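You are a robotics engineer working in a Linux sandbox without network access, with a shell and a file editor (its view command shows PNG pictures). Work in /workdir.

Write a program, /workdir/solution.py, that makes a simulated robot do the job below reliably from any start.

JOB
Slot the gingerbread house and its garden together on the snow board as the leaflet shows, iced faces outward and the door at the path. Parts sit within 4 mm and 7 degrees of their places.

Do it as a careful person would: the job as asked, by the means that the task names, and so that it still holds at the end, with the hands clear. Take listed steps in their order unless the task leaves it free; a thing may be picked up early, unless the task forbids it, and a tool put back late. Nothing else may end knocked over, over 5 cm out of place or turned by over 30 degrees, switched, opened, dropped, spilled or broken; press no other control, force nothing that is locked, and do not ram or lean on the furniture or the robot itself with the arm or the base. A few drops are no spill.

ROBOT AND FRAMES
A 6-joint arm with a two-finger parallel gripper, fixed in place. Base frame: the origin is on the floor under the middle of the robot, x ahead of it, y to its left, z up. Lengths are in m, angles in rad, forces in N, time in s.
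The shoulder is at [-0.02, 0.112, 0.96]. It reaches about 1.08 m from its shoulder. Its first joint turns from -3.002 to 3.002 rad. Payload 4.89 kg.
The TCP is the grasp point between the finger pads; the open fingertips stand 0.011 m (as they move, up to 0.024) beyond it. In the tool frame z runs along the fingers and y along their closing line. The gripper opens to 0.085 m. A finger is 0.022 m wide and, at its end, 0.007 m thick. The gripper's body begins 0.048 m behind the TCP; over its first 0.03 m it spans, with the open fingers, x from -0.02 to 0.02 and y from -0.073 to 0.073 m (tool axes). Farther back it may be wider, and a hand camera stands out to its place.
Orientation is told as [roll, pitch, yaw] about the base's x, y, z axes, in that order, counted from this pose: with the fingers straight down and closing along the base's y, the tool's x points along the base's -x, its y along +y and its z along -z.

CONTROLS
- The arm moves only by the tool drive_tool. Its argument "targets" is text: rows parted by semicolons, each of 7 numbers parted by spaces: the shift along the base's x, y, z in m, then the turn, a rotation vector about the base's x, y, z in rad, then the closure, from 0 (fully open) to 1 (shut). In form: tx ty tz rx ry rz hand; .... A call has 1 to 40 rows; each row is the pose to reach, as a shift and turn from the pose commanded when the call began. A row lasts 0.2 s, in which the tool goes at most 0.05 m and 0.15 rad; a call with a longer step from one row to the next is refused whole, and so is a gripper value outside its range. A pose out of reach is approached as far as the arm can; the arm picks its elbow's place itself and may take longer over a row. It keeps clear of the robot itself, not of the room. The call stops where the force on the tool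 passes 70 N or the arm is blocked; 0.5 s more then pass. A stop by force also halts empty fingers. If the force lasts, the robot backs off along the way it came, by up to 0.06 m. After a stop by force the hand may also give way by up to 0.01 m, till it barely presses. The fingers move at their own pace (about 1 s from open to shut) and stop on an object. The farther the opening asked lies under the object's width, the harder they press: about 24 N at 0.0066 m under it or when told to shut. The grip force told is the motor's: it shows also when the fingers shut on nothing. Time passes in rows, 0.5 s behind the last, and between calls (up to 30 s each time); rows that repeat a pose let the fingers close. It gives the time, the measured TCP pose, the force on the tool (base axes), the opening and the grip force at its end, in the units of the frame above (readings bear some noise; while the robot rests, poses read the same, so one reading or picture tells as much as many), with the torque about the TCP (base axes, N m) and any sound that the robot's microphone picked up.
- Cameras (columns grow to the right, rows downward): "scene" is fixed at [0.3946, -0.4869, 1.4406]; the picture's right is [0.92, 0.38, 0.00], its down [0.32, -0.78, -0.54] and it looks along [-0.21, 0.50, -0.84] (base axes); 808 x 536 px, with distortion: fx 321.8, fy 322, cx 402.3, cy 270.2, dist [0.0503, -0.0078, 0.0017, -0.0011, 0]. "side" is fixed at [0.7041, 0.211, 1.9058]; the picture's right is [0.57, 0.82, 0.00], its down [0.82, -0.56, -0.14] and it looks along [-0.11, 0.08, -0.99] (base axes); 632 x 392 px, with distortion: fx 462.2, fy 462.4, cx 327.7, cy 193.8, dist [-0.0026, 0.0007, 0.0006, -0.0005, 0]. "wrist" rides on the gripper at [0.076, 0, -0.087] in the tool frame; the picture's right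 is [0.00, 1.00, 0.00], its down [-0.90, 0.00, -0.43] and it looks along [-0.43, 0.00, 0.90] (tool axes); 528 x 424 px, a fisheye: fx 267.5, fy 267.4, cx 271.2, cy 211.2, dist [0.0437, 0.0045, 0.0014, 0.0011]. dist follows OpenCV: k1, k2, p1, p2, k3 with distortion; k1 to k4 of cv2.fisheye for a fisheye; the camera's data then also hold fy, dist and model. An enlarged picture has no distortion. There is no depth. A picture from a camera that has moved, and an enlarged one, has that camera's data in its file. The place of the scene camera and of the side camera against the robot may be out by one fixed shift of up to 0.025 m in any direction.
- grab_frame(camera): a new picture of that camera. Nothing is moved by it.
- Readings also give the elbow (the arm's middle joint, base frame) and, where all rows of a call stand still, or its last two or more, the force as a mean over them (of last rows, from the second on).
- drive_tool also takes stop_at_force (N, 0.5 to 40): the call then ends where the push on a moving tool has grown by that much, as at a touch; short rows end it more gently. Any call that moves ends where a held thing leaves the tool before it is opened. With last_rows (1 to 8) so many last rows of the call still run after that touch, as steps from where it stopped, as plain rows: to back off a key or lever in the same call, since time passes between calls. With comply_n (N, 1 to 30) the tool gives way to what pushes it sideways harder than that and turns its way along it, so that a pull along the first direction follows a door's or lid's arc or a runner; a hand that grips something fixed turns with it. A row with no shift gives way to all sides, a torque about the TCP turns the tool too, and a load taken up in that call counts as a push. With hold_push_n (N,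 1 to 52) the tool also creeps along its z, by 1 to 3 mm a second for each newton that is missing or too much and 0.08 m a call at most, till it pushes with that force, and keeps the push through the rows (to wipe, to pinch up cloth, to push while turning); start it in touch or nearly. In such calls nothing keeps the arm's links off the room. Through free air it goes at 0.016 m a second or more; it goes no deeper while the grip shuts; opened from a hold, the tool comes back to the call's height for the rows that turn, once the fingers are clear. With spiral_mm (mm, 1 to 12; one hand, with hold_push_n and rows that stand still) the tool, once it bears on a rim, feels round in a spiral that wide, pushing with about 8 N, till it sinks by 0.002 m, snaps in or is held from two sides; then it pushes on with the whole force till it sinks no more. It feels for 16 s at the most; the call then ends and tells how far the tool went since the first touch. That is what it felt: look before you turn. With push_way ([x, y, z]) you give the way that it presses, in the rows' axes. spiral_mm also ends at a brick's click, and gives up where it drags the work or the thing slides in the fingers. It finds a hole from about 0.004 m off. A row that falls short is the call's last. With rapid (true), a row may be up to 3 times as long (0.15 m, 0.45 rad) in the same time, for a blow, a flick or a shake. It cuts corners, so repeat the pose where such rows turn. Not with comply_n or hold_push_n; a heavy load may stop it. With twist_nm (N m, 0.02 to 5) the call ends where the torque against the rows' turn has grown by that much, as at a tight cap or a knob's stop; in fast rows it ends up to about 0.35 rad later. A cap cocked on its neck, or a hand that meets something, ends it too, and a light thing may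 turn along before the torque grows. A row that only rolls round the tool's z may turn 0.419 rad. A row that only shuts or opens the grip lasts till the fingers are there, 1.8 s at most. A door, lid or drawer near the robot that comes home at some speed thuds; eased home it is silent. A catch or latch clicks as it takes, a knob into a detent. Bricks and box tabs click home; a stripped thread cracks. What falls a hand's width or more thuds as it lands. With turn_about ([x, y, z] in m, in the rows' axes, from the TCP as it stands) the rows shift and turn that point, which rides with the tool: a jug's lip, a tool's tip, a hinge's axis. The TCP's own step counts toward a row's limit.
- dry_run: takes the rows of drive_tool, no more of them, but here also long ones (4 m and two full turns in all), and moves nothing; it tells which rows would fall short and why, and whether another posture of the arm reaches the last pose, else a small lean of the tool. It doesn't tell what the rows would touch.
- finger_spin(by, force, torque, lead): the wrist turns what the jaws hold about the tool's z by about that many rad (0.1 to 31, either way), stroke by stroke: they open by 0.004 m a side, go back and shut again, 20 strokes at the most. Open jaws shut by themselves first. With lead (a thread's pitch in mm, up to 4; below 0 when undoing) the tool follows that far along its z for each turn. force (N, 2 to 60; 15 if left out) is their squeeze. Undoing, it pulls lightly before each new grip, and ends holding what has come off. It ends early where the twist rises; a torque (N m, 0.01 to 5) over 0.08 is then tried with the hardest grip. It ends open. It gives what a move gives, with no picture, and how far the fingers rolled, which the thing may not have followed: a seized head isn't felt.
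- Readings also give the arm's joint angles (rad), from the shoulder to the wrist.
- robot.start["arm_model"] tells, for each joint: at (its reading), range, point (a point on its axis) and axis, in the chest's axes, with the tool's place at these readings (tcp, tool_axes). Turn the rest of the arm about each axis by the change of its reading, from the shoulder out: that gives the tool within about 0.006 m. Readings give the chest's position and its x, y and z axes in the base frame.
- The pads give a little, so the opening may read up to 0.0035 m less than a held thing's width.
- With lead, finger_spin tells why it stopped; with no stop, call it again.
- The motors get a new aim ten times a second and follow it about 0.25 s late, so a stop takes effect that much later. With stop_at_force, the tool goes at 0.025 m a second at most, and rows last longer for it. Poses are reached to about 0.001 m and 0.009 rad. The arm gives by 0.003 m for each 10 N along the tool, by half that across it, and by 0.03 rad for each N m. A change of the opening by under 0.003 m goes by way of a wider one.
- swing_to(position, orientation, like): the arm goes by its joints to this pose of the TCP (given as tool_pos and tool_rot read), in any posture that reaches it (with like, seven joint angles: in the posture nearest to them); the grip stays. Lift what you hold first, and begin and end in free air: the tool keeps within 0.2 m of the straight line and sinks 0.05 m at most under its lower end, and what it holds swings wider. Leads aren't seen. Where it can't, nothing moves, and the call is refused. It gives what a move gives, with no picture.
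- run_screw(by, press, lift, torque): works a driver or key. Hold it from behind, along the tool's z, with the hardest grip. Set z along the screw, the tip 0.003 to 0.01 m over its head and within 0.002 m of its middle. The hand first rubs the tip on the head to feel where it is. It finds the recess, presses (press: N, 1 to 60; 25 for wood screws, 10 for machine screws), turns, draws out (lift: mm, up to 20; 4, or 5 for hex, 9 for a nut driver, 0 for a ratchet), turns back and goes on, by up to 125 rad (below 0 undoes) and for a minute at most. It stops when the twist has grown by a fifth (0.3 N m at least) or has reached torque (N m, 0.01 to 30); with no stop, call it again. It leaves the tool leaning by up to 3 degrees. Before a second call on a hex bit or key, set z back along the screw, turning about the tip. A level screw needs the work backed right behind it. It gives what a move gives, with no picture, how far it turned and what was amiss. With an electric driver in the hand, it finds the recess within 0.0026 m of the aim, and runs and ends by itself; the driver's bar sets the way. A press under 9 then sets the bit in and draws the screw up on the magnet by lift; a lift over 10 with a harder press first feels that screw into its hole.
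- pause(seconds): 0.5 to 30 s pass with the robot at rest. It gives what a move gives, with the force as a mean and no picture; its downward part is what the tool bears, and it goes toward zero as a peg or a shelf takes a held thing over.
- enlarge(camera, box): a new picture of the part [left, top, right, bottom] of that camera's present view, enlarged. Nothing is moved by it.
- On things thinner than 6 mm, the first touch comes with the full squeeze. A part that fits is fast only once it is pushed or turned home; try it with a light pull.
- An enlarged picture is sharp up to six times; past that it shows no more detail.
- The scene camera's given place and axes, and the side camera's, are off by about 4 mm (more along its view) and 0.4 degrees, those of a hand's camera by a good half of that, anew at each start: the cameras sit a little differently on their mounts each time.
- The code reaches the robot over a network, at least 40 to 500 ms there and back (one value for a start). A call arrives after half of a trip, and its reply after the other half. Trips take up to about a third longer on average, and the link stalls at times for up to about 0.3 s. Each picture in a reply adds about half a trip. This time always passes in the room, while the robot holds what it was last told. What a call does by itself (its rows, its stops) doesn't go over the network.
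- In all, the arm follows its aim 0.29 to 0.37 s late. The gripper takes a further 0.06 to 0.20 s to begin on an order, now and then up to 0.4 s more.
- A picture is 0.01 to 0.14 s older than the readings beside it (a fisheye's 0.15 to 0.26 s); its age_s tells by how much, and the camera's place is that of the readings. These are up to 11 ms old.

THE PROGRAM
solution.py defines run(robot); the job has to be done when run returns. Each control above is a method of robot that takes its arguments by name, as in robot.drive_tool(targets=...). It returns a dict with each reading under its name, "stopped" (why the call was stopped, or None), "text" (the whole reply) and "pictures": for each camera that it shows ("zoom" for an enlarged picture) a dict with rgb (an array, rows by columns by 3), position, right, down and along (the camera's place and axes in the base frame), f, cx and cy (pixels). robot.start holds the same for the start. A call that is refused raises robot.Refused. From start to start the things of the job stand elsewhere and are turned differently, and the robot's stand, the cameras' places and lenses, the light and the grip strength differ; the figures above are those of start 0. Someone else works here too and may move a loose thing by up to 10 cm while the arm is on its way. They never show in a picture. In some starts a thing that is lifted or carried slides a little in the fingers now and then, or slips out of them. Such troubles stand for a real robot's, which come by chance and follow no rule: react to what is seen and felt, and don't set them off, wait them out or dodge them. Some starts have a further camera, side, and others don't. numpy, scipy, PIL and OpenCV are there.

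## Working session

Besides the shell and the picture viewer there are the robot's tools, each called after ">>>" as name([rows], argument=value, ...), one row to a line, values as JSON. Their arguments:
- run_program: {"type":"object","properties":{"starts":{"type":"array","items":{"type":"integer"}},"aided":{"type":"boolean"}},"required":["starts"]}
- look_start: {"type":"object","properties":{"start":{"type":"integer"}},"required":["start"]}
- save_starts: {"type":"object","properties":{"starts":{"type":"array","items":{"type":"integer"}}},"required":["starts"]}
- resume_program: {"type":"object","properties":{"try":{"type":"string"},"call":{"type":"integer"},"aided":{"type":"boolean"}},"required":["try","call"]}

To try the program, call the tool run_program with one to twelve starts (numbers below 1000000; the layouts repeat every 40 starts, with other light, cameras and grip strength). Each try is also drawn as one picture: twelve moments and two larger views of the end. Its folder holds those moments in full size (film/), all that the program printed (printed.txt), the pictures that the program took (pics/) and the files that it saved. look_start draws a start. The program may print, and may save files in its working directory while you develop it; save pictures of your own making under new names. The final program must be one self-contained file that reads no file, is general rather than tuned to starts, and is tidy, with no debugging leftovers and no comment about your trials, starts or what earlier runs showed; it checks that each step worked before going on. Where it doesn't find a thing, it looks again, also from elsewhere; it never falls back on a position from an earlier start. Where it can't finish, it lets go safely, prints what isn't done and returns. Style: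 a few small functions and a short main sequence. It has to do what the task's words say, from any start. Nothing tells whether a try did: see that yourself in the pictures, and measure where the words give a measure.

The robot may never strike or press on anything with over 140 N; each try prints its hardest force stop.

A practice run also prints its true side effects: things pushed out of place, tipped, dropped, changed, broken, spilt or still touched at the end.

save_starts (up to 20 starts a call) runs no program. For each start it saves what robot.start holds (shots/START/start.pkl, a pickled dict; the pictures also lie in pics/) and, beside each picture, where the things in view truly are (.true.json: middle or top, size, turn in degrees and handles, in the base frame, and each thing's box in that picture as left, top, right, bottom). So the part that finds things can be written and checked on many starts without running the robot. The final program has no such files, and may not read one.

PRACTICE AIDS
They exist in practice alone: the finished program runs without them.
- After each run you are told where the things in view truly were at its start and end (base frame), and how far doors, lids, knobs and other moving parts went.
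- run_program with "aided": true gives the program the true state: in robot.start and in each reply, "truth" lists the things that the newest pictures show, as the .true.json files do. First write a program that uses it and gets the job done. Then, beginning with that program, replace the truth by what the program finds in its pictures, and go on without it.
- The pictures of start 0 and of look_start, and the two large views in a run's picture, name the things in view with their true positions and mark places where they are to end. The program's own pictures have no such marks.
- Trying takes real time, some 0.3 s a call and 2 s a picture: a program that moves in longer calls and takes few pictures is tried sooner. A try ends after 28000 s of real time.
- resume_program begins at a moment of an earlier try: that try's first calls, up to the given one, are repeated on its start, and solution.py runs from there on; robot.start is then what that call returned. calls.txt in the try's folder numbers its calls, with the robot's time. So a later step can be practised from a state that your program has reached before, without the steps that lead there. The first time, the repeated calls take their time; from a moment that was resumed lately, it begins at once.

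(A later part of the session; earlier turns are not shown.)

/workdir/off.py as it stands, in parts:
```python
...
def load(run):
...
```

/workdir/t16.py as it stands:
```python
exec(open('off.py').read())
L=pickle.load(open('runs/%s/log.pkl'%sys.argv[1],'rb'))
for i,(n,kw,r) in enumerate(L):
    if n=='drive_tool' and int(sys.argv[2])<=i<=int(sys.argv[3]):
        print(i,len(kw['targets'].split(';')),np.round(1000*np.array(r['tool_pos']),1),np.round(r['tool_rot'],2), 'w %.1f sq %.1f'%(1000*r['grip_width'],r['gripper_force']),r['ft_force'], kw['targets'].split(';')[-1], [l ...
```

```bash
cd /workdir; cat src/h_job.py; cat dev.py
```

```text
# ---------------------------------------------------------------- the job

HOME = shift(*HOUSE)
GROOVE, SLOT, TAB = (11, 11, (1.2, 0.7)), (32, 66, (1.5, 1.5)), (11.5, 11.5, (1.5, 1.2))
HOLE, LAID = (11, 11, (1.5, 1.5)), (0, 4, (1, 1))
STEPS = (
    [('wall', HOME @ spin(Z, side) @ shift(0, -42, -SUNK) @ STAND, GROOVE) for side in (-90, 90)]
    + [(kind, HOME @ spin(Z, side) @ shift(0, -47.2) @ STAND, SLOT)
       for kind, side in (('window gable', 180), ('door gable', 0))]
    + [('roof', HOME @ spin(Z, side) @ shift(z=112) @ spin(Y, 45) @ shift(48.4), TAB) for side in (180, 0)]
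    + [('stick', HOME @ shift(z=118.8) @ STAND, LAID),
       ('forked fir', shift(*FIR_GROOVE, -SUNK) @ STAND, GROOVE),
       ('pointed fir', shift(*FIR_GROOVE) @ spin(Z, 90) @ STAND, SLOT)]
    + [('lollipop', shift(*at, 46 - SUNK), HOLE) for at in HOLES]
    + [('fence', shift(*at, -SUNK) @ STAND, GROOVE) for at in FENCE_GROOVES])
TURNABLE = {'lollipop': [spin(Z, angle) for angle in range(15, 360, 15)],
            **{kind: [spin(Y, 180)] for kind in ('stick', 'forked fir', 'pointed fir', 'fence')}}
PAST_UPRIGHT = 1.8
OVERHANG_FROM = {'wall': 49, 'window gable': 72, 'door gable': 72}
TRIES = [(0, 0), (0, 0), (0, 1), (0, -1), (1, 0), (-1, 0), (0, 0), (1, 1), (-1, -1), (-1, 1), (1, -1), (0, 2), (0, -2)]


def off_by(thing, goal):
    """Distance of the thing's middle and angle in degrees from the goal."""
    middle, angle = apply(inv(thing.pose), thing.middle()), apart(thing.pose, goal)[1]
    if thing.kind in ('lollipop', 'stick'):
        middle, angle = -18.5 * Z * (thing.kind == 'lollipop'), np.degrees(np.arccos(min(thing.pose[:3, 2] @ goal[:3, 2], 1)))
    return norm(apply(thing.pose, middle) - apply(goal, middle)), angle


def sits(thing, goal, within):
    """Whether the thing is that near the goal, and that many degrees and a half more."""
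    return np.less(off_by(thing, goal), (within, 1.5 * within)).all()


class Job(Scout):
    """Takes the things to their seats."""

    def __init__(self, robot):
        super().__init__(robot)
        self.done = {}

    def seats(self, step):
        kind, goal, joint = step
        return [Seat(self.board, goal @ turn, *joint) for turn in [np.eye(4)] + TURNABLE.get(kind, [])]

    def parking(self, thing):
        """Free places where the thing can be put down to be taken anew: in a rack, over the table's edge or on it."""
        if thing.kind in LOOSE_KINDS:
            resting = {'roof': np.eye(4), 'stick': shift(z=6) @ STAND, 'lollipop': shift(z=9) @ spin(Y, 81)}[thing.kind]
            spots = sorted(grid(range(-480, 481, 40), range(42, 400, 40)), key=norm)
            seats = [Seat(self.table, shift(*at) @ spin(Z, yaw) @ resting, *LAID) for at in spots
                     if self.top.distance(apply(self.table.pose, [(*at, 0)]))[0] < -35
                     for yaw in (-90, 90, 0, 180, -45, -135)]
        else:
            row = shift(0, RACK_ROWS[thing.kind.split()[-1]], -SUNK) @ STAND
            seats = [Seat(rack, row @ spin(Y, turn), *GROOVE)
                     for rack in self.things if rack.kind == 'rack' for turn in (0, 180)]
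            seats += [Seat(self.table, shift(x, OVERHANG_FROM[thing.kind], 3.5) @ spin(axis, 180), *LAID)
                      for x in sorted(range(-500, 501, 25), key=abs) for axis in (X, Z) if thing.kind in OVERHANG_FROM]
        for seat in seats:
            beads = carried(seat.pose, thing.beads())
            if min(other.gap(beads, 10) for other in self.others(thing) if other is not seat.base) > 9:
                yield seat

    def direct(self, thing, step):
        """A grip that serves from where the thing is to its seat in the step, with that seat; or None."""
        choices = grips(thing)
        if thing.kind == 'lollipop':
            choices = [grip._replace(cost=grip.cost + 3 * abs(grip.tool[2, 1]))
                       for grip in choices if grip.tool[2, 0] < 0.1 - 0.5 * (thing.pose[2, 2] < 0.9)]
        return self.planner.transfer(thing, self.planner.picks(thing, choices), self.seats(step))

    def detour(self, thing, step):
        """A grip and a place for parking, if possible one from where the thing can go on to its seat; or None."""
        picks, where, lift, fallback = self.planner.picks(thing, grips(thing)), thing.pose, thing.lift, None
        for seat in islice(self.parking(thing), 90 if picks else 0):
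            plan = self.planner.transfer(thing, picks, [seat])
            thing.pose, thing.lift = seat.pose, seat.lift
            onward = plan and self.direct(thing, step)
            thing.pose, thing.lift = where, lift
            if onward:
                return plan
            fallback = fallback or plan
        return fallback

    def play(self):
        """How far the held thing is likely to be off in the fingers, along and about the tool's axes."""
        wobble = 1.5 if self.held.kind == 'lollipop' else 0.1 if self.grip.width < 15 else 0.5
        return np.array([0.6, 0.15, 0.6, wobble, max(wobble, 0.5), wobble])

    def showing_poses(self, seat):
        """Poses near the seat in which the cameras see how the held thing sits in the fingers, the best first."""
        hover = pose(seat.lift) @ seat.pose @ inv(self.hold)
        spots = [self.on_board(*at, 70) for at in ((0, -50), (90, 0), (-90, 0), (0, -170))]
        upright = self.arm.rolled(spot(hover), -Z, self.arm.posture(hover).roll)
        tools = [pose(at) @ spin(Z, turn) @ pose(turn=turn_of(like))
                 for like, turns in ((hover, (0, 45, -45, 90, -90)), (upright, range(0, 360, 45)))
                 for turn in turns for at in [spot(hover) + 70 * Z] + spots]
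        poorer = []
        for tool in [hover] + tools:
            thing = Thing(self.held.kind, tool @ self.hold)
            if tool is hover or self.planner.gap([tool], self.hand(), self.held) >= ROOM < self.arm.posture(tool).slack:
                eyes = [spot(tool @ CAMERA)] + [spot(self.scene.whole.camera())] * self.scene_works
                contours = [in_sight(thing, eye, self.others(self.held), self.arm.beads(tool)) for eye in eyes]
                poorer.append((doubt(thing, contours, tool @ PADS, 5 * self.play()), tool))
                if poorer[-1][0] < 0.55:
                    yield poorer.pop()[1]
        yield from (tool for _, tool in sorted(poorer, key=lambda option: option[0]))

    def check_place(self, thing):
        """Refines the thing's pose from where the hand is now; tells whether the thing is still there."""
        view = self.wrist.look(apply(self.arm.pose, (15, 0, HOVER + 25)), 50 if thing.kind == 'lollipop' else 90)
        if thing.base is None:
            return examine(thing, [view], self.things) > 0.4
        self.track(thing.base, view)
        return fit([thing], [view], self.things, (0.5, 0.1, 0.5, 0.3, 0.1, 0.3)).share > 0.3

    def close_on(self, thing, grip):
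        """Shuts the fingers, gently on the brittle firs; tells whether they hold the thing."""
        self.arm.open_to(grip.width - (3.5 if 'fir' in thing.kind else 5))
        return self.holds(grip)

    def pick(self, thing, grip):
        """Takes the thing and lifts it clear; tells whether that worked."""
        expected = thing.pose @ grip.tool
        if not self.travel(expected @ shift(z=-HOVER), grip.opening):
            raise Trouble('there is no free way to the %s' % thing.kind)
        believed = thing.pose
        if not self.check_place(thing):
            thing.pose = believed
            self.lost(thing)
            return False
        tool = thing.pose @ grip.tool
        if thing.kind == 'lollipop':
            tool = pose(spot(thing.pose) - spot(believed)) @ expected
        if apart(tool, expected)[0] > 5 or off_by(thing, believed)[1] > 8:
            return False
        self.arm.move(tool @ shift(z=-FINGERTIP), step=15)
        self.arm.settle(tool @ shift(z=-FINGERTIP), within=1)
        if self.arm.move(tool, step=5, stop_at_force=8) or apart(self.arm.pose, tool)[0] < 2:
            self.arm.settle(tool, within=0.9)
            if self.close_on(thing, grip):
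                miss = inv(self.arm.pose) @ tool
                self.hold = pose(spot(miss) * (1, 0, 1), turn_of(miss) * Y) @ inv(tool) @ thing.pose
                self.held, self.first_hold, self.grip, thing.base = thing, self.hold, grip, None
                self.arm.move(pose(thing.lift) @ tool, step=6)
                self.check_grip()
                return True
        self.arm.open_to(grip.opening)
        self.arm.move(tool @ shift(z=-HOVER), step=10)
        self.lost(thing)
        return False

    def lost(self, thing, guesses=()):
        """Finds the thing again: in its base if that was moved, else wherever it lies."""
        base = thing.base
        if base:
            self.check_base(base)
        self.things.remove(thing)
        try:
            self.relocate(thing, guesses)
        finally:
            self.things.append(thing)

    def check_hold(self, base, shown):
        """Measures how the thing sits in the fingers now, and where the base is; gives the share of it that is met.

        It may have slid at any time. Only in a showing pose is it searched for in all the ways that it can turn.
        """
        thing, loose, searches = self.held, self.play(), [(1, 0, 14, 0, 0, 0)]
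        views = [self.wrist.look(apply(self.arm.pose, (20, 0, 50)), 60 if thing.kind == 'lollipop' else 80)]
        views += [self.scene.look(thing.middle(), 100)] if self.scene_works else []
        tool = views[0].tool
        thing.pose = tool @ self.hold
        self.track(base, views[0])
        if shown:
            thing.pose = tool @ self.first_hold
            searches.append((6, 0, 14, 15 * loose[3], 25, 15 * loose[5]))
        share = follow([thing], views, self.things, tool @ PADS, loose if shown else np.minimum(loose, 0.4), searches)
        if shown and share < 0.5 and thing.kind == 'lollipop':
            thing.pose = tool @ self.first_hold
            share = examine_lollipop(thing, views, self.others(thing), range(0, 180, 5))
        self.hold = inv(tool) @ thing.pose
        return share

    def lower(self, goal, up, heights, force):
        """Lowers the held thing through these heights over its goal; tells whether it met nothing."""
        before = self.arm.force
        rows = [pose(up * height) @ goal @ inv(self.hold) for height in [*heights, heights[-1], heights[-1]]]
        through = self.arm.drive(rows, stop_at_force=2 * force)
        self.check_grip()
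        return through and (self.arm.force - before) @ up < force

    def insert(self, seat, offset):
        """One try to feel the held thing into its seat; tells whether it sits there."""
        thing, up, along = self.held, seat.up, seat.pose[:3, 0]
        force = 1.5 if 'fir' in thing.kind else 2.5
        goal = pose(offset[0] * seat.slack[0] * along + offset[1] * seat.slack[1] * np.cross(up, along)) @ seat.pose
        above = pose(up * (seat.clear + 3)) @ goal @ inv(self.hold)
        entered = self.arm.move(above, step=5, stop_at_force=6)
        self.check_grip()
        if entered:
            self.arm.settle(above, apply(self.hold, (0, 0, -46 * (thing.kind == 'lollipop'))), 0.4)
            heights = [*np.arange(seat.clear + 2, seat.clear - 3, -1), *np.arange(seat.clear - 3, seat.rim + 3, -4),
                       *np.arange(min(seat.rim + 3, seat.clear - 3), max(seat.rim - 4, 0), -1)]
            entered = not seat.rim or self.lower(goal, up, heights, force)
        if entered:
            self.lower(goal, up, [*np.arange(seat.rim - 4, 3, -3), 3, 2, 1, 0.2], 2 * force)
            self.check_hold(seat.base, False)
            if sits(thing, seat.pose, 3.2):
                return True
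        self.arm.move(pose(seat.lift) @ goal @ inv(self.hold), step=8)
        self.check_grip()
        return False

    def let_go(self, seat):
        thing, self.held = self.held, None
        thing.pose, thing.lift = seat.pose, seat.lift
        thing.base = None if seat.base is self.table else seat.base
        self.arm.open_to(self.grip.opening)
        self.arm.move(self.arm.aim @ shift(z=-HOVER), step=12)

    def workable(self, seats):
        """The best of the seats for the held thing as it now sits in the fingers, or None."""
        self.held.pose = self.arm.aim @ self.hold
        plan = self.planner.transfer(self.held, [self.grip._replace(tool=inv(self.hold))], seats, -1)
        return plan and plan[1]

    def put(self, seat, spares=()):
        """Takes the held thing to the seat or an equal spare, feels it in and lets go; tells whether that worked."""
        for number, offset in enumerate(TRIES):
            if number % 4 == 3 and seat.base is not self.table:
                self.check_base(seat.base)
            if not any(self.travel(tool) for tool in self.showing_poses(seat)):
                return False
            self.check_hold(seat.base, True)
            seat = self.workable([seat]) or self.workable(spares)
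            if seat is None:
                return False
            hover = pose(seat.lift) @ seat.pose @ inv(self.hold)
            if max(apart(self.arm.aim, hover)) > 15:
                if not self.travel(hover):
                    return False
                self.check_hold(seat.base, False)
            if self.insert(seat, offset):
                self.let_go(seat)
                return True
        return False

    def put_aside(self):
        """Parks the held thing; tells whether that worked."""
        seats = (seat for seat in self.parking(self.held) if self.workable([seat]))
        return any(self.put(seat) for seat in islice(seats, 2))

    def inspect(self, thing, step, within):
        """Tells whether the thing sits that near to where the step wants it, as seen from two or three sides."""
        seat = min(self.seats(step), key=lambda seat: apart(seat.pose, thing.pose)[1])
        if not sits(thing, seat.pose, 10):
            return False
        about, loose, ranges = {
            'lollipop': (seat.pose @ shift(z=-40), (0.3, 0.3, 0.3, 4, 4, 0.01), (0, 0, 6, 10, 10, 0)),
            'stick': (seat.pose, (1, 1, 2, 1, 1, 0.01), (1, 1, 14, 0, 0, 0)),
        }.get(thing.kind, (seat.pose, (1, 1, 1, 2, 1, 1), (8, 8, 3, 6, 0, 12)))
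        thing.pose, thing.base, thing.lift, share = seat.pose, self.board, seat.lift, 0
        for views in self.views_of(thing, seat.pose[:3, 2]):
            if len(views) > 1:
                thing.pose = seat.pose
                share = follow([thing], views, self.things, about, loose, [ranges])
                if share > 0.5 and sits(thing, seat.pose, within):
                    return True
        if share < 0.4:
            thing.base = None
            self.lost(thing)
        return False

    def straighten(self, thing, seat):
        """Pushes a lollipop that leans in its hole just past upright, where the rim holds it; tells whether it could."""
        lean = unit(thing.pose[:3, 2] * (1, 1, 0))
        choices = [grip for grip in grips(thing) if abs((thing.pose @ grip.tool)[:3, 1] @ lean) > 0.99]
        past = pose(spot(seat.pose) - spot(thing.pose) - PAST_UPRIGHT * lean)
        pushed = seat._replace(local=inv(self.board.pose) @ pose(-5 * lean) @ past @ thing.pose)
        grip, _ = self.planner.transfer(thing, self.planner.picks(thing, choices), [pushed]) or (None, None)
        if grip is None or not self.travel(thing.pose @ grip.tool @ shift(z=-HOVER), grip.opening):
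            return False
        tool = thing.pose @ grip.tool
        if self.arm.move(tool, step=6, stop_at_force=4):
            end = pose(lean * (grip.width - self.arm.width) / 2) @ past @ tool
            self.arm.move(end, step=2)
            self.arm.settle(end, within=0.4)
            self.arm.move(past @ tool, step=3)
        self.arm.move(self.arm.aim @ shift(z=-HOVER), step=10)
        return True

    def move(self, thing, step):
        """Takes the thing to its seat or, where no grip serves for that, to a place on the way."""
        if thing.kind == 'lollipop' and thing.base and self.straighten(thing, self.seats(step)[0]):
            return
        plan, spares = self.direct(thing, step), self.seats(step)
        if plan is None:
            plan, spares = self.detour(thing, step), []
        if plan is None:
            raise Trouble('the %s cannot be taken where it is' % thing.kind)
        try:
            if self.pick(thing, plan[0]) and not self.put(plan[1], spares) and not self.put_aside():
                raise Trouble('the %s does not go into its place' % thing.kind)
        except Dropped:
            self.held = None
            self.arm.move(self.arm.aim @ shift(z=-HOVER), step=10)
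            self.lost(thing, [plan[1].pose])

    def next_thing(self, kind):
        """The leftmost of the unplaced things of that kind."""
        self.look_for(kind)
        found = [thing for thing in self.things if thing.kind == kind and thing not in self.done.values()]
        if not found:
            raise Trouble('no %s was found' % kind)
        return min(found, key=lambda thing: apply(inv(self.board.pose), thing.middle())[0])

    def do(self, number):
        """Does the step, or does it again if its thing no longer sits."""
        step = STEPS[number]
        within = 2.7 if step[0] == 'lollipop' and number not in self.done else 3.3
        thing = self.done.pop(number, None) or self.next_thing(step[0])
        for _ in range(12):
            if self.inspect(thing, step, within):
                self.done[number] = thing
                return
            self.move(thing, step)
        raise Trouble('the %s could not be put in its place' % step[0])

    def give_up(self):
        """Sets down what is held, in a free place if it can, and takes the hand clear."""
        with suppress(Trouble, Dropped):
            if self.held:
                self.put_aside()
        if self.held:
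            self.arm.move(shift(z=self.planner.level - self.arm.aim[2, 3]) @ self.arm.aim, step=5, stop_at_force=3)
            self.arm.open_to(self.grip.opening)
        self.arm.move(self.arm.aim @ shift(z=-HOVER), step=10)


def run(robot):
    job = Job(robot)
    try:
        job.survey()
        for number in range(len(STEPS)):
            job.do(number)
        for number, (kind, _, _) in enumerate(STEPS):
            if kind in ('stick', 'pointed fir', 'lollipop'):
                job.do(number)
    except (Trouble, robot.Refused) as trouble:
        job.give_up()
        print('Stopped, because %s.' % trouble)
        print('Not done:', ', '.join(step[0] for number, step in enumerate(STEPS) if number not in job.done))

# ================================================================ development only
import pickle as _pickle, time as _time, traceback as _tb
_FORCE, _FORCE_COUNT = ['wall','window gable','door gable','roof','stick','forked fir','pointed fir','lollipop','fence'], 2
_LOG = []
_STATE = {'time': 0, 'truth': None, 'snaps': []}
_OUT = open('trace.txt', 'w')
def _say(*a):
    print('[%d t%.0f]' % (len(_LOG) - 1, _STATE['time']), *a, file=_OUT, flush=True)
    if a[0] in ('lost', 'detour') or 'held thing' in str(a): print('[%d]' % (len(_LOG) - 1), *a)
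class _Logged:
    def __init__(self, robot):
        self._r, self.start, self.Refused = robot, robot.start, robot.Refused
        _LOG.append(('start', {}, robot.start))
    def __getattr__(self, name):
        def call(**kw):
            reply = getattr(self._r, name)(**kw)
            _LOG.append((name, kw, reply))
            _STATE['time'] = reply.get('time_s', _STATE['time'])
            if reply.get('truth'): _STATE['truth'] = reply['truth']
            noise = [l for l in reply['text'].split('\n') if 'sound' in l or 'crash' in l or 'thud' in l]
            if reply.get('stopped') or noise:
                _say(name, 'STOPPED', str(reply.get('stopped'))[11:60], noise, reply.get('ft_force'))
            return reply
        return call
def _desc(t):
    return '%s %s yaw %.1f' % (t.kind, t.middle().round(1), heading(t.pose[:3, 2 if t.kind in ('lollipop', 'stick') else 0]))
def _rel(a, b):
    d = inv(a) @ b
    return '%s %s' % (spot(d).round(2), np.degrees(turn_of(d)).round(2))
def _truth(t):
    T = _STATE['truth']
    if not T: return ''
    T = T['things'] if isinstance(T, dict) else T
    c = t.middle() if t.kind != 'lollipop' else apply(t.pose, (0, 0, -18.5))
    if t.kind == 'roof': c = apply(t.pose, (0, 0, 12))
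    T = [x for x in T if t.kind.split()[-1] in x['name']]
    if not T: return ''
    x = min(T, key=lambda x: norm(1000 * np.array(x['centre']) - c))
    return 'belief-true %s tilt %s' % ((c - 1000 * np.array(x['centre'])).round(1), x['tilt'])
def _snap(job, label):
    _STATE['snaps'].append(dict(label=label, call=len(_LOG) - 1, things=[(t.kind, t.pose.copy(), job.things.index(t.base) if t.base in job.things else None) for t in job.things],
        wrist=job.wrist.mount.copy(), scene=job.scene.mount.copy(), balance=(job.wrist.balance, job.scene.balance), table=job.table.pose.copy(), scene_works=job.scene_works,
        top=None if job.top is None else job.top.start, hold=job.hold, held=job.things.index(job.held) if job.held else None))
def _trace(cls, name, after):
    if not hasattr(cls, name): return
    inner = getattr(cls, name)
    def outer(self, *a, **k):
        before = dict(hold=getattr(self, 'hold', None), pose=a[0].pose.copy() if a and isinstance(a[0], Thing) else None, cpu=_time.process_time(), force=self.arm.force)
        result = inner(self, *a, **k)
        text = after(self, a, result, before)
        if text: _say(name, text)
        if name in _SNAP: _snap(self, name)
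        return result
    setattr(cls, name, outer)
_SNAP = ('survey', 'check_place', 'check_hold', 'do', 'look_for', 'inspect', 'lost', 'confirm', 'direct')
_lean = lambda tool: np.degrees(np.arccos(np.clip(-tool[2, 2], -1, 1)))
_plan = lambda j, a, r, b: '%s: ' % _desc(a[0]) + ('NONE' if r is None else 'lean %.0f>%.0f' % (_lean(a[0].pose @ r[0].tool), _lean(r[1].pose @ r[0].tool))) + ' cpu %.1f' % (_time.process_time() - b['cpu'])
_trace(Job, 'survey', lambda j, a, r, b: 'scene %s mount %s cpu %.0f\n    ' % (j.scene_works, spot(j.scene.mount).round(1), _time.process_time() - b['cpu']) + '\n    '.join(_desc(t) for t in j.things if t.base is None))
_trace(Job, 'direct', lambda j, a, r, b: r is not None and _plan(j, a, r, b))
_trace(Job, 'detour', _plan)
_trace(Job, 'check_place', lambda j, a, r, b: '%s moved %s %s' % (r, _rel(b['pose'], a[0].pose), _truth(a[0])))
_trace(Job, 'close_on', lambda j, a, r, b: '%s width %.1f squeeze %.1f force %s' % (r, j.arm.width, j.arm.squeeze, j.arm.force))
_trace(Job, 'check_hold', lambda j, a, r, b: 'met %.2f moved %s w %.1f sq %.1f %s' % (r, _rel(b['hold'], j.hold), j.arm.width, j.arm.squeeze, _truth(j.held)))
_trace(Job, 'lower', lambda j, a, r, b: '%s at %s dF %s' % (r, _rel(a[0], j.arm.pose @ j.hold), j.arm.force - b['force']))
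_sits = sits
def sits(thing, goal, within):
    r = _sits(thing, goal, within)
    if within < 9: _say('sits', r, _rel(goal, thing.pose), _truth(thing))
    return r
_trace(Job, 'inspect', lambda j, a, r, b: '%s' % r)
_showing = Job.showing_poses
def _showing_poses(self, seat):
    t = _time.process_time()
    for tool in _showing(self, seat):
        _say('showing_pose from hover', np.round(apart(tool, pose(seat.lift) @ seat.pose @ inv(self.hold))), 'cpu %.1f' % (_time.process_time() - t))
        yield tool
Job.showing_poses = _showing_poses
_trace(Job, 'lost', lambda j, a, r, b: 'found %s z-axis %s y-axis %s %s cpu %.0f' % (_desc(a[0]), a[0].pose[:3, 2], a[0].pose[:3, 1], _truth(a[0]), _time.process_time() - b['cpu']))
_trace(Job, 'confirm', lambda j, a, r, b: '%s %s %s' % (r, _desc(a[0]), _truth(a[0])))
_trace(Job, 'put', lambda j, a, r, b: '%s on %s' % (r, a[0].base.kind))
_trace(Job, 'check_base', lambda j, a, r, b: 'moved %s' % _rel(b['pose'], a[0].pose))
_travel = Job.travel
_DROPS = {}
def _travel_dev(self, target, opening=85):
    plan = _DROPS.get(self.held.kind) if self.held else None
    if plan and plan[0] > 0:
        plan[0] -= 1
    elif plan and not plan[2]:
        way = self.planner.way(self.arm.aim, target, self.hand(), self.held)
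        if way:
            poses = [self.arm.aim]
            for w in way: poses += self.arm.glide(poses[-1], w)
            self.arm.drive(poses[1:max(2, int(plan[1] * len(poses)))])
            keep = self.arm.opening
            _say('held thing FORCED DROP', self.held.kind, spot(self.arm.pose))
            self.arm.open_to(self.grip.width + 20); self.arm.open_to(keep); plan[2] = True
            self.check_grip()
    r = _travel(self, target, opening)
    if not r: _say('travel NO WAY to', spot(target).round(), 'from', spot(self.arm.aim).round())
    return r
Job.travel = _travel_dev
_trace(Job, 'do', lambda j, a, r, b: 'DONE %s cpu %.0f' % (STEPS[a[0]][0], _time.process_time() - b['cpu']))
_follow = follow
def follow(group, views, *a, **k):
    met = _follow(group, views, *a, **k)
    if met < 0.6: _say('follow', group[0].kind, 'met %.2f' % met, len(views))
    return met
def _dump():
    out = []
    for name, kw, reply in _LOG:
        reply = dict(reply)
        reply['pictures'] = {k: {a: b for a, b in dict(p).items() if a != 'rgb'} for k, p in (reply.get('pictures') or {}).items()}
        out.append((name, kw, reply))
    _pickle.dump(out, open('log.pkl', 'wb'))
    _pickle.dump(_STATE['snaps'], open('snaps.pkl', 'wb'))
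_run = run
def run(robot):
    np.set_printoptions(suppress=True, precision=2, linewidth=170)
    if _FORCE:
        chance = np.random.default_rng(int(robot.start['pictures']['wrist']['rgb'].sum()))
        for kind in chance.choice(_FORCE, min(_FORCE_COUNT, len(_FORCE)), replace=False):
            _DROPS[str(kind)] = [int(chance.integers(2)) if kind in ('wall', 'roof', 'lollipop', 'fence') else 0, chance.uniform(0.1, 1.05), False]
        print('drops', _DROPS)
    try:
        _run(_Logged(robot))
    except Exception:
        print(_tb.format_exc())
    finally:
        _dump()
_trace(Job, 'straighten', lambda j, a, r, b: 'held thing %s' % r)
_trace(Job, 'track', lambda j, a, r, b: '%s %s at %s' % (a[0].kind, np.round(r, 2), _rel(j.anchors[a[0]], a[0].pose)))
```

```bash
cd /workdir; cat tr.sh sm.py off.py ed.py t33.py t25.py; ls runs | tail -30
```

```text
#!/bin/bash
# tr.sh run fromcall [lines]
awk -v c=$2 '{split($1,a,"["); if (a[2]+0>=c) print}' runs/$1/trace.txt | grep -v "track\|STOPPED row .*force on\|inspect False\|lower True" | sed 's/belief-true/bt/; s/  */ /g' | cut -c1-150 | awk '{k=$3 $4 $5; if (k!=p || $3!="travel") print; p=k}' | head -${3:-30}
# short summary of runs: sm.py prefix
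import sys,glob,re
for d in sorted(glob.glob('/workdir/runs/%s_start*'%sys.argv[1]),key=lambda d:int(d.split('start')[1])):
    if len(sys.argv)>2 and d.split('start')[1] not in sys.argv[2:]: continue
    print('==',d.split('/')[-1])
    out=[]
    for l in open(d+'/trace.txt'):
        if re.search(r'FORCED|lost|confirm False|detour|NO WAY|put False|put True on (table|rack)|straighten|sits False|check_place False|close_on False|check_base|left the tool|crash',l): out.append(l.strip()[:175])
    last=None
    for l in out:
        k=l.split('] ')[1][:14]
        if k!=last: print('  ',l)
        last=k
"""offline helpers: exec this"""
import pickle,glob,time,sys,json,os
exec(''.join(open(f).read() for f in sorted(glob.glob('/workdir/src/*.py'))))
np.set_printoptions(suppress=True,precision=2,linewidth=170)
def load(run):
    L=pickle.load(open(f'/workdir/runs/{run}/log.pkl','rb'))
    files=sorted(f for f in glob.glob(f'/workdir/runs/{run}/pics/*.png') if not os.path.basename(f).startswith('000'))
    k=0
    for i,(name,kw,r) in enumerate(L):
        for cam,p in r['pictures'].items():
            f=f'/workdir/runs/{run}/pics/000_{cam}.png' if i==0 else files[k]
            k+=i>0
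            p['rgb']=cv2.imread(f)[:,:,::-1].copy(); p['file']=f
    return L
class Fake:
    class Refused(Exception): pass
    def __init__(s,L): s.start=L[0][2]
def views_of(L):
    arm=Arm(Fake(L)); eye=Eye(arm,'wrist'); V=[]
    for name,kw,r in L[1:]:
        if 'tool_pos' in r: arm.read(r)
        for p in r['pictures'].values(): V.append(View(eye,p))
    return arm,eye,V
def draw(view,group,things=(),scale=1.5,reach=1.5,mask=True):
    im=np.clip(view.picture['rgb'][:,:,::-1]*(1-.35*(view.free<.5)*mask)[...,None]+np.array([60,0,0])*((view.free<.5)*mask)[...,None],0,255).astype(np.uint8)
    im=cv2.resize(im,None,fx=scale,fy=scale,interpolation=cv2.INTER_CUBIC)
    if 1:
        for c in view.outline(group,things):
            e=view.edges(*c,reach); uv=view.project(e.points)
            miss=abs(np.sum((uv-e.pixels)*e.normals,1))/np.maximum(e.scale,2)
            for p,f,m in zip(uv,e.found,miss):
                cv2.circle(im,tuple(np.int32(((p+.5)*scale-.5)*16)),20,(0,255,0) if f and m<.4 else (0,255,255) if f else (255,0,255),-1,cv2.LINE_AA,4)
    return im
def sheet(ims,n,out='/workdir/tmp_m.png'):
    H=max(i.shape[0] for i in ims);W=max(i.shape[1] for i in ims)
    cs=[np.pad(i,((0,H-i.shape[0]),(0,W-i.shape[1]),(0,0))) for i in ims]
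    while len(cs)%n: cs.append(cs[0]*0)
    cv2.imwrite(out,np.vstack([np.hstack(cs[i:i+n]) for i in range(0,len(cs),n)]))
def desc(t): return '%s %s yaw %.1f'%(t.kind,t.middle().round(1),heading(t.pose[:3,2 if t.kind in('lollipop','stick') else 0]))
def snaps(run): return pickle.load(open(f'/workdir/runs/{run}/snaps.pkl','rb'))
def restore(run,snap,L=None):
    """a Job as it was at a snapshot, and the views taken just before it"""
    L=L or load(run); job=Job(Fake(L))
    th=job.things; th+=[Thing(k,p) for k,p,b in snap['things']]
    for t,(k,p,b) in zip(th,snap['things']): t.base=None if b is None else th[b]
    job.board=th[0]; job.wrist.mount,job.scene.mount=snap['wrist'],snap['scene']; job.wrist.balance,job.scene.balance=snap['balance']
    job.scene_works=snap.get('scene_works',True)
    if np.ndim(snap['table']): job.table.pose=snap['table']
    else: job.table.pose=job.board.pose@shift(0,-210,-16)
    job.top=Prism('t',snap['top'],(0,2000)); job.hold=snap['hold']; job.held=None if snap['held'] is None else th[snap['held']]
    V=[]
    for name,kw,r in L[1:snap['call']+1]:
        if 'tool_pos' in r: job.arm.read(r)
    job.arm.aim=job.arm.pose; job.arm.opening=job.arm.width
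    i=snap['call']
    while L[i][0] in('enlarge','grab_frame'):
        V.insert(0,View(job.wrist if L[i][1]['camera']=='wrist' else job.scene,list(L[i][2]['pictures'].values())[0])); i-=1
    return job,V
def sub(f,a,b):
    f='/workdir/src/'+f+'.py'
    s=open(f).read(); assert s.count(a)==1,(f,a,s.count(a)); open(f,'w').write(s.replace(a,b))
def redo(f,name,text):
    """replaces the function or method of that name"""
    import re
    f='/workdir/src/'+f+'.py'; s=open(f).read()
    m=re.findall(r'^( *)def %s\('%name,s,re.M); assert len(m)==1,(name,m)
    start=re.search(r'^ *def %s\('%name,s,re.M).start()
    end=re.search(r'\n\n+ {0,%d}\S|\n*\Z'%len(m[0]),s[start:]).start()+start
    open(f,'w').write(s[:start]+text.strip('\n')+s[end:])
# replays one round of relocate: t33.py run kind call call ...
exec(open('off.py').read())
run,kind=sys.argv[1:3]; calls=list(map(int,sys.argv[3:]))
L=load(run); sn=[s for s in snaps(run) if s['call']<calls[0]][-1]
job,_=restore(run,sn,L); V=[]
for c in calls:
    for name,kw,r in L[1:c+1]:
        if 'tool_pos' in r: job.arm.read(r)
    V.append(View(job.wrist,list(L[c][2]['pictures'].values())[0]))
i=max(i for i in range(calls[0]) if L[i][2].get('gripper_force',0)>1.5 and L[i][2]['grip_width']>0.005 and abs(L[i][2]['grip_width']-L[i-1][2].get('grip_width',0))<0.003)
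centre=job.on_table(1000*np.array(L[i][2]['tool_pos']))
thing=job.held or min([t for t in job.things if t.kind==kind and t.base is not job.board],key=lambda t:norm(t.middle()-centre))
others=job.others(thing); t0=time.process_time()
rough=[Thing(thing.kind,w) for w in fallen_poses(thing,V,others,centre)]
print(run,thing.kind,centre,'cpu',time.process_time()-t0)
rivals=rough+[Thing(thing.kind, turned_over(f, axis)) for f in rough[:1] for axis in ((X, Y, Z) if thing.kind == 'roof' else [Z])]
for r in rough: print('  rough',r.middle(),r.pose[:3,2],r.pose[:3,1])
M=[examine_fallen(r,V,others) for r in rivals]
for m,r in zip(M,rivals): print('  ',np.round(m,2),r.middle(),r.pose[:3,2],r.pose[:3,1])
m,best=max(zip(M,rivals),key=lambda p:p[0].hits*p[0].share)
ims=[draw(v,[best],others,scale=400/v.rgb.shape[1]) for v in V]
colour, gaps = {'stick': ('red', 16), 'lollipop': ('red', 5)}.get(thing.kind, ('biscuit', 6))
ims+=[cv2.resize(np.dstack([np.uint8((evidence(v,colour,gaps,others,centre)+1.5)*100)]*3),(400,400)) for v in V]
sheet(ims,len(V))
# replays check_hold of runs with the present code: t25.py kind run...
exec(open('off.py').read())
kind=sys.argv[1]
for run in sys.argv[2:]:
    L=load(run); S=snaps(run); place=None; hold=None; n=0
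    for s in S:
        if s['label']=='check_place': place=s; hold=None
        if s['label']=='check_hold' and kind in s['things'][s['held']][0]:
            job,V=restore(run,s,L); t=job.held
            if hold is None:
                i=next(i for i in range(place['call'],s['call']) if L[i][2].get('gripper_force',0)>1.5)
                a=Arm(Fake(L)); a.read(L[i][2]); first=hold=inv(a.pose)@place['things'][s['held']][1]; w=a.width; n=0
            job.first_hold,job.hold,job.grip=first,hold,Grip(None,w,0,0)
            job.wrist.look=lambda *a:V[0]; job.scene.look=lambda *a:V[1]
            job.anchors[job.board]=S[0]['things'][0][1]
            shown=n==0 or t.middle()[2]>s.get('lastz',0)+1e9 or (t.middle()[2]>prevz+25); prevz=t.middle()[2]; n+=1
            t0=time.process_time(); m=job.check_hold(job.board,shown); d=inv(first)@job.hold; hold=job.hold
            T=L[s['call']][2]['truth']; T=T['things'] if isinstance(T,dict) else T
            c=apply(t.pose,(0,0,-18.5)) if t.kind=='lollipop' else apply(t.pose,(0,0,12)) if t.kind=='roof' else t.middle()
            x=min([x for x in T if kind.split()[-1] in x['name']],key=lambda x:norm(1000*np.array(x['centre'])-c))
            print(run[4:],s['call'],'S' if shown else ' ','met %.2f'%m,spot(d).round(1),np.degrees(turn_of(d)).round(1),'err',(c-1000*np.array(x['centre'])).round(1),'tilt',x['tilt'],'%.1fs'%(time.process_time()-t0),'board',spot(inv(job.anchors[job.board])@job.board.pose)[:2].round(1))
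016_start1
016_start4
016_start7
017_start1
017_start7
018_start10
018_start11
018_start12
018_start13
018_start2
018_start3
018_start5
018_start6
018_start8
018_start9
019_start11
019_start13
019_start5
020_start0
020_start1
020_start4
020_start6
020_start7
020_start8
021_start0
021_start1
021_start10
021_start4
021_start8
021_start9
```

```bash
cd /workdir; python sm.py 021 | cut -c1-170; ./tr.sh 021_start9 395 40
```

```text
== 021_start0
   [280 t599] held thing FORCED DROP pointed fir [531.  212.5 885.2]
   [300 t650] lost found pointed fir [480.2 187.9 743.8] yaw 101.6 z-axis [0.   0.02 1.  ] y-axis [-0.98 -0.2   0.01] belief-true [ 0.2 -0.1  0.8] tilt 90 cpu 10
   [300 t650] detour pointed fir [480.2 187.9 743.8] yaw 101.6: NONE cpu 0.1
== 021_start1
   [37 t86] held thing FORCED DROP wall [740.3 436.9 942.1]
   [59 t148] lost found wall [748.6 448.7 759.9] yaw -17.9 z-axis [0. 0. 1.] y-axis [ 0.31  0.95 -0.  ] belief-true [-0.4 -0.3  0.9] tilt 90 cpu 21
   [59 t148] detour wall [748.6 448.7 759.9] yaw -17.9: lean 0>0 cpu 1.5
   [82 t187] put True on table
   [85 t199] detour wall [495.  298.8 743. ] yaw 90.4: lean 0>0 cpu 1.3
   [88 t211] check_place False moved [ 0.  0. -0.] [-0. -0.  0.] belief-true [-35.   34.8   0. ] tilt 90
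   [105 t259] lost found wall [530.  264.2 744. ] yaw 83.2 z-axis [ 0. -0.  1.] y-axis [-0.99  0.12  0.  ] belief-true [0.  0.2 1. ] tilt 90 cpu 16
   [105 t259] detour wall [530.  264.2 744. ] yaw 83.2: lean 15>15 cpu 0.9
   [131 t297] put True on table
   [240 t513] held thing FORCED DROP door gable [726.3 394.5 966.7]
   [261 t572] lost found door gable [702.9 395.4 796.1] yaw -179.9 z-axis [-0.    0.67  0.74] y-axis [ 0.   -0.74  0.67] belief-true [-0.1  0.4  1.1] tilt 48 cpu 14
   [261 t572] detour door gable [702.9 395.4 796.1] yaw -179.9: lean 62>45 cpu 0.8
   [286 t624] put True on rack
   [504 t1062] put False on board
== 021_start4
   [170 t341] held thing FORCED DROP roof [737.4 790.6 825.8]
   [194 t418] lost found roof [738.4 797.8 743.8] yaw 123.0 z-axis [ 0. -0.  1.] y-axis [-0.84 -0.55  0.  ] belief-true [0.5 0.8 0.3] tilt 0 cpu 22
   [268 t571] held thing FORCED DROP stick [741.7 259.8 942.5]
   [292 t634] lost found stick [757.5 223.7 762.9] yaw 18.6 z-axis [0.95 0.32 0.  ] y-axis [-0. -0.  1.] belief-true [0.5 0.7 0.9] tilt 90 cpu 10
   [421 t875] sits False [ 0.15 -1.    9.31] [-0.46 -0.34 -0.04] belief-true [-0.   6.8 -0.5] tilt 19
   [440 t909] check_base moved [0.07 0.73 0.  ] [ 0.    0.   -0.04]
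   [481 t981] sits False [-0.44 -0.27  8.79] [-0.05 -0.34  0.1 ] belief-true [ 0.2  7.3 -1. ] tilt 22
   [500 t1017] check_base moved [0.18 0.64 0.  ] [ 0.    0.   -0.05]
   [512 t1042] sits False [ 1.85 -0.01  7.62] [ 0.05  0.11 -0.15] belief-true [-0.1  8.3 -1.2] tilt 25
   [528 t1064] sits False [-0.38 -1.47  8.99] [-0.43 -0.16  0.  ] belief-true [-1.2  7.4 -0.8] tilt 21
   [560 t1122] check_base moved [-0.09  0.77  0.  ] [ 0.    0.   -0.06]
   [586 t1170] put False on board
   [589 t1176] put False on table
== 021_start8
   [106 t240] held thing FORCED DROP window gable [698.  180.2 925.1]
   [127 t305] lost found window gable [694.7 254.4 759.9] yaw 170.3 z-axis [ 0.  0. -1.] y-axis [0.17 0.99 0.  ] belief-true [-0.3  0.4  0.9] tilt 90 cpu 19
   [127 t305] detour window gable [694.7 254.4 759.9] yaw 170.3: lean 0>0 cpu 1.1
   [149 t346] put True on table
== 021_start9
   [112 t234] held thing FORCED DROP window gable [699.4  50.1 907.4]
   [133 t290] lost found window gable [699.1  50.1 812.4] yaw -120.5 z-axis [-0.86  0.51 -0.  ] y-axis [-0. -0.  1.] belief-true [0.1 0.1 0.4] tilt 0 cpu 16
   [174 t368] held thing FORCED DROP door gable [671.5 433.7 925.9]
   [194 t419] lost found door gable [732.6 407.1 760. ] yaw -94.5 z-axis [ 0. -0.  1.] y-axis [ 1.   -0.08 -0.  ] belief-true [-0.4  0.1  1. ] tilt 90 cpu 13
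   [194 t419] detour door gable [732.6 407.1 760. ] yaw -94.5: lean 15>15 cpu 1.4
   [214 t456] put True on table
   [413 t852] detour lollipop [442.2 291.5 747.4] yaw 99.3: lean 15>8 cpu 3.2
== 021_start10
   [176 t343] held thing FORCED DROP roof [674.6 346.9 872.7]
   [199 t418] lost found roof [674.1 318.1 836.5] yaw 78.4 z-axis [0.11 0.71 0.7 ] y-axis [-0.98  0.18 -0.02] belief-true [0.1 0.1 0.4] tilt 46 cpu 27
   [204 t428] sits False [6.49 0.53 4.02] [ 5.9   0.1  -8.13] belief-true [-0.  -1.9 -1.8] tilt 46
   [280 t582] held thing FORCED DROP stick [664.3 227.7 966.4]
   [302 t637] lost found stick [622.8 143.4 762.5] yaw 127.2 z-axis [-0.6   0.8  -0.01] y-axis [-0.    0.01  1.  ] belief-true [-0.2  0.4  0.5] tilt 90 cpu 11
   [440 t878] sits False [1.74 2.74 0.57] [-3.82  2.43 -0.  ] belief-true [0.1 0.2 0.8] tilt 5
   [452 t901] straighten held thing True
   [511 t1050] lost found lollipop [571.4 232.2 765.8] yaw 160.2 z-axis [-0.94  0.34  0.11] y-axis [-0.34 -0.94 -0.01] belief-true [ 0.7 -0.   1.8] tilt 81 cpu 112
   [540 t1117] sits False [ 4.26 -2.44  0.48] [ 3.46  6.04 -0.  ] belief-true [0.3 0.1 0.8] tilt 7
   [542 t1122] sits False [ 3.85 -2.83 -0.01] [ 3.99  5.42 -0.  ] belief-true [ 0.4 -0.2  0.3] tilt 7
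   [549 t1136] straighten held thing True
   [632 t1295] sits False [ 1.41 -4.12  1.13] [5.84 2.   0.  ] belief-true [ 0.2 -0.1  1.4] tilt 6
   [644 t1318] straighten held thing True
[396 t820] put True on board
[402 t831] sits True [-0.85 0.73 -0.78] [-0.46 -0.62 -0.14] bt [ 0. -0.2 0.8] tilt 0
[402 t831] inspect True
[402 t831] do DONE pointed fir cpu 9
[402 t831] direct lollipop [442.3 291.5 750.4] yaw 99.4: lean 28>53 cpu 0.9
[405 t838] check_place True moved [ 0.75 -0.03 -0.18] [-0. 22.12 -0.23] bt [-0.7 0.7 7.9] tilt 81
[405 t838] direct lollipop [442.3 291.5 749.6] yaw 99.4: lean 46>57 cpu 0.9
[407 t841] check_place True moved [ 0.63 -0.16 0.16] [ -0.14 -22.78 0.2 ] bt [-0.5 0.5 -0.1] tilt 81
[407 t841] direct lollipop [442.5 291.5 748.9] yaw 99.6: lean 28>53 cpu 1.0
[409 t845] check_place True moved [ 0.61 -0. -0.17] [ 0.08 22.91 -0.19] bt [-0.5 0.7 6.7] tilt 81
[409 t845] direct lollipop [442.5 291.5 748.3] yaw 99.5: lean 46>58 cpu 1.0
[411 t848] check_place True moved [ 0.41 -0.03 -0.26] [ -0.05 -22.45 0.19] bt [-0.4 0.1 -0.9] tilt 81
[411 t848] direct lollipop [442.6 291.1 748. ] yaw 99.5: lean 28>53 cpu 1.0
[413 t852] check_place True moved [0.65 0.32 0.4 ] [ 0.2 22.75 -0.22] bt [-0.9 0.8 5.8] tilt 81
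[413 t852] direct lollipop [417.7 250.1 749.1] yaw -180.0: lean 28>57 cpu 0.7
[413 t852] detour lollipop [442.2 291.5 747.4] yaw 99.3: lean 15>8 cpu 3.2
[416 t865] check_place True moved [ 0.36 -0.53 -2.51] [ -0.15 -23.11 0.24] bt [ 0.1 -1.9 -1.3] tilt 81
[416 t865] direct lollipop [443.1 289.1 747.7] yaw 99.5: lean 28>53 cpu 1.1
[419 t874] check_place True moved [0.59 0.35 2.58] [ 0.04 22.7 -0.21] bt [-0.7 0.9 5.8] tilt 81
[419 t874] direct lollipop [417.7 250.1 749.1] yaw -180.0: lean 28>57 cpu 0.7
[419 t874] detour lollipop [442.4 291.7 747.5] yaw 99.4: lean 15>7 cpu 3.6
[422 t886] check_place True moved [ 0.31 -0.3 -2.63] [ -0.07 -22.64 0.21] bt [ 0.1 -1.9 -1.1] tilt 81
[422 t886] direct lollipop [443.1 289.1 747.8] yaw 99.5: lean 28>53 cpu 1.0
[425 t895] check_place True moved [0.46 0.35 2.51] [-0.01 0.9 -0. ] bt [-0.7 0.5 -0.9] tilt 81
[432 t906] close_on True width 18.0 squeeze 16.5 force [-2.2 -1.6 8.7]
[433 t908] showing_pose from hover [70. 0.] cpu 1.0
[436 t913] check_hold met 0.70 moved [-0.76 0.06 0.34] [-1.05 -0.71 0.1 ] w 18.0 sq 15.8 bt [-0.2 0.8 0.1] tilt 1
[439 t917] follow lollipop met 0.56 2
[439 t917] check_hold met 0.56 moved [-0.1 -0.01 0.03] [ 0. -0.01 -0.01] w 18.0 sq 15.9 bt [0.2 0.5 0.6] tilt 0
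[448 t929] check_hold met 0.71 moved [-0.23 0.02 0.04] [ 0.05 -0.01 0.02] w 18.0 sq 15.7 bt [0.1 0.7 0.4] tilt 1
[448 t929] sits True [ 0.6 -0.45 0.82] [0.01 0.08 0.34] bt [0.1 0.7 0.4] tilt 1
[450 t933] put True on board
[456 t946] sits True [-1.47 -0.03 0.45] [ 0.04 -2.06 -0. ] bt [-0.7 0.5 0. ] tilt 2
[456 t946] inspect True
[456 t946] do DONE lollipop cpu 30
[456 t946] direct lollipop [741.6 290.9 749.5] yaw 87.4: lean 28>52 cpu 0.5
[460 t957] check_place True moved [ 0.42 -0.33 0.65] [ 0.65 24.25 0.09] bt [-0.1 0.7 7.6] tilt 81
[460 t957] direct lollipop [741.9 291.6 749.2] yaw 86.8: lean 46>59 cpu 1.0
[462 t961] check_place True moved [ 0.19 0.09 -0.25] [ -1.02 -11.87 -0.32] bt [ 0.1 -0.1 3.6] tilt 81
[462 t961] direct lollipop [741.8 291.4 749.1] yaw 87.8: lean 38>55 cpu 0.7
```

```bash
cd /workdir; python - <<'E'
import json,glob
for s in range(40):
    T={}
    for f in glob.glob(f'shots/{s}/pics/*.true.json')+glob.glob(f'shots/{s}/*.true.json'):
        d=json.load(open(f)); d=d['things'] if isinstance(d,dict) else d
        for x in d: T[x['name']]=x
    L=[(n,[round(1000*v) for v in x['centre']],x['tilt']) for n,x in T.items() if 'lolli' in n]
    if any(abs(l[2]-81)>1 for l in L) or len(L)<2 or s in (9,): print(s,L)
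E
./tr.sh 021_start8 140 20; python t16.py 021_start8 148 160 | cut -c1-400 | tail -22
```

```text
0 [('red lollipop', [652, -27, 746], 81)]
1 [('red lollipop', [672, -79, 746], 81)]
2 [('red lollipop', [558, 7, 746], 81)]
3 [('red lollipop', [883, 90, 746], 81)]
4 [('red lollipop', [575, 443, 746], 81)]
5 [('red lollipop', [635, -294, 746], 81)]
6 [('red lollipop', [823, -39, 746], 81)]
7 [('red lollipop', [453, -121, 746], 81)]
8 [('red lollipop', [446, -65, 746], 81)]
9 [('red lollipop', [446, 273, 746], 81)]
10 [('red lollipop', [778, 296, 746], 81)]
11 [('red lollipop', [546, -208, 746], 81)]
12 [('red lollipop', [949, 127, 746], 81)]
13 [('red lollipop', [570, 123, 746], 81)]
14 [('red lollipop', [548, -73, 746], 81)]
15 [('red lollipop', [596, 46, 746], 81)]
16 [('red lollipop', [482, 62, 746], 81)]
17 [('red lollipop', [882, 72, 746], 81)]
18 [('red lollipop', [987, -24, 746], 81)]
19 [('red lollipop', [478, 16, 746], 81)]
20 [('red lollipop', [659, -180, 746], 81)]
21 [('red lollipop', [592, 63, 746], 81)]
22 [('red lollipop', [946, -54, 746], 81)]
23 [('red lollipop', [678, -370, 746], 81)]
24 [('red lollipop', [563, 316, 746], 81)]
25 [('red lollipop', [630, 198, 746], 81)]
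26 [('red lollipop', [465, -238, 746], 81)]
27 [('red lollipop', [534, 130, 746], 81)]
28 [('red lollipop', [535, 388, 746], 81)]
29 [('red lollipop', [632, -138, 746], 81)]
30 [('red lollipop', [832, -108, 746], 81)]
31 [('red lollipop', [946, 46, 746], 81)]
32 [('red lollipop', [821, 42, 746], 81)]
33 [('red lollipop', [893, 204, 746], 81)]
34 [('red lollipop', [637, -27, 746], 81)]
35 [('red lollipop', [576, 136, 746], 81)]
36 [('red lollipop', [792, -57, 746], 81)]
37 [('red lollipop', [630, 300, 746], 81)]
38 [('red lollipop', [829, 170, 746], 81)]
39 [('red lollipop', [472, 125, 746], 81)]
[147 t340] check_hold met 0.85 moved [-0.01 0.08 0.38] [-0.14 -0.15 -0. ] w 16.1 sq 18.9 bt [0.2 0.5 0.6] tilt 90
[147 t340] sits True [-0.17 0.85 -0.91] [-0.31 0.02 -0.24] bt [0.2 0.5 0.6] tilt 90
[149 t346] put True on table
[149 t346] direct window gable [392. 500.6 743.4] yaw -90.0: lean 90>0 cpu 0.3
148 2 [360.6 542.6 766.5] [ 0.   -0.    2.35] w 26.3 sq 0.0 [-0.5, 0.6, -0.1]  0.00000 0.00000 0.00000 -0.00000 0.00000 0.00000 0.69412 [] 
149 5 [360.6 541.3 810. ] [ 0.   -0.    2.35] w 26.3 sq 0.1 [-0.1, 0.6, 0.4]  0.00001 -0.00026 0.04500 -0.00000 0.00000 0.00000 0.69412 [] 
150 2 [360.6 541.3 809.9] [ 0.   -0.    2.35] w 19.2 sq 0.1 [-0.2, 0.2, -1.0]  0.00000 0.00000 0.00000 -0.00000 0.00000 0.00000 0.77647 [] 
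151 37 [307.4 486.2 758.2] [-1.48  0.18  1.6 ] w 19.2 sq 0.0 [0.7, 1.0, -0.3]  -0.05600 -0.05921 -0.06675 0.60494 -1.48151 -0.61346 0.77647 [] 
152 6 [307.5 486.4 758.2] [-1.48  0.18  1.6 ] w 19.2 sq 0.1 [0.0, 0.2, 0.4]  -0.04481 -0.00052 0.00415 -0.00000 0.00000 0.00000 0.77647 [] 
```

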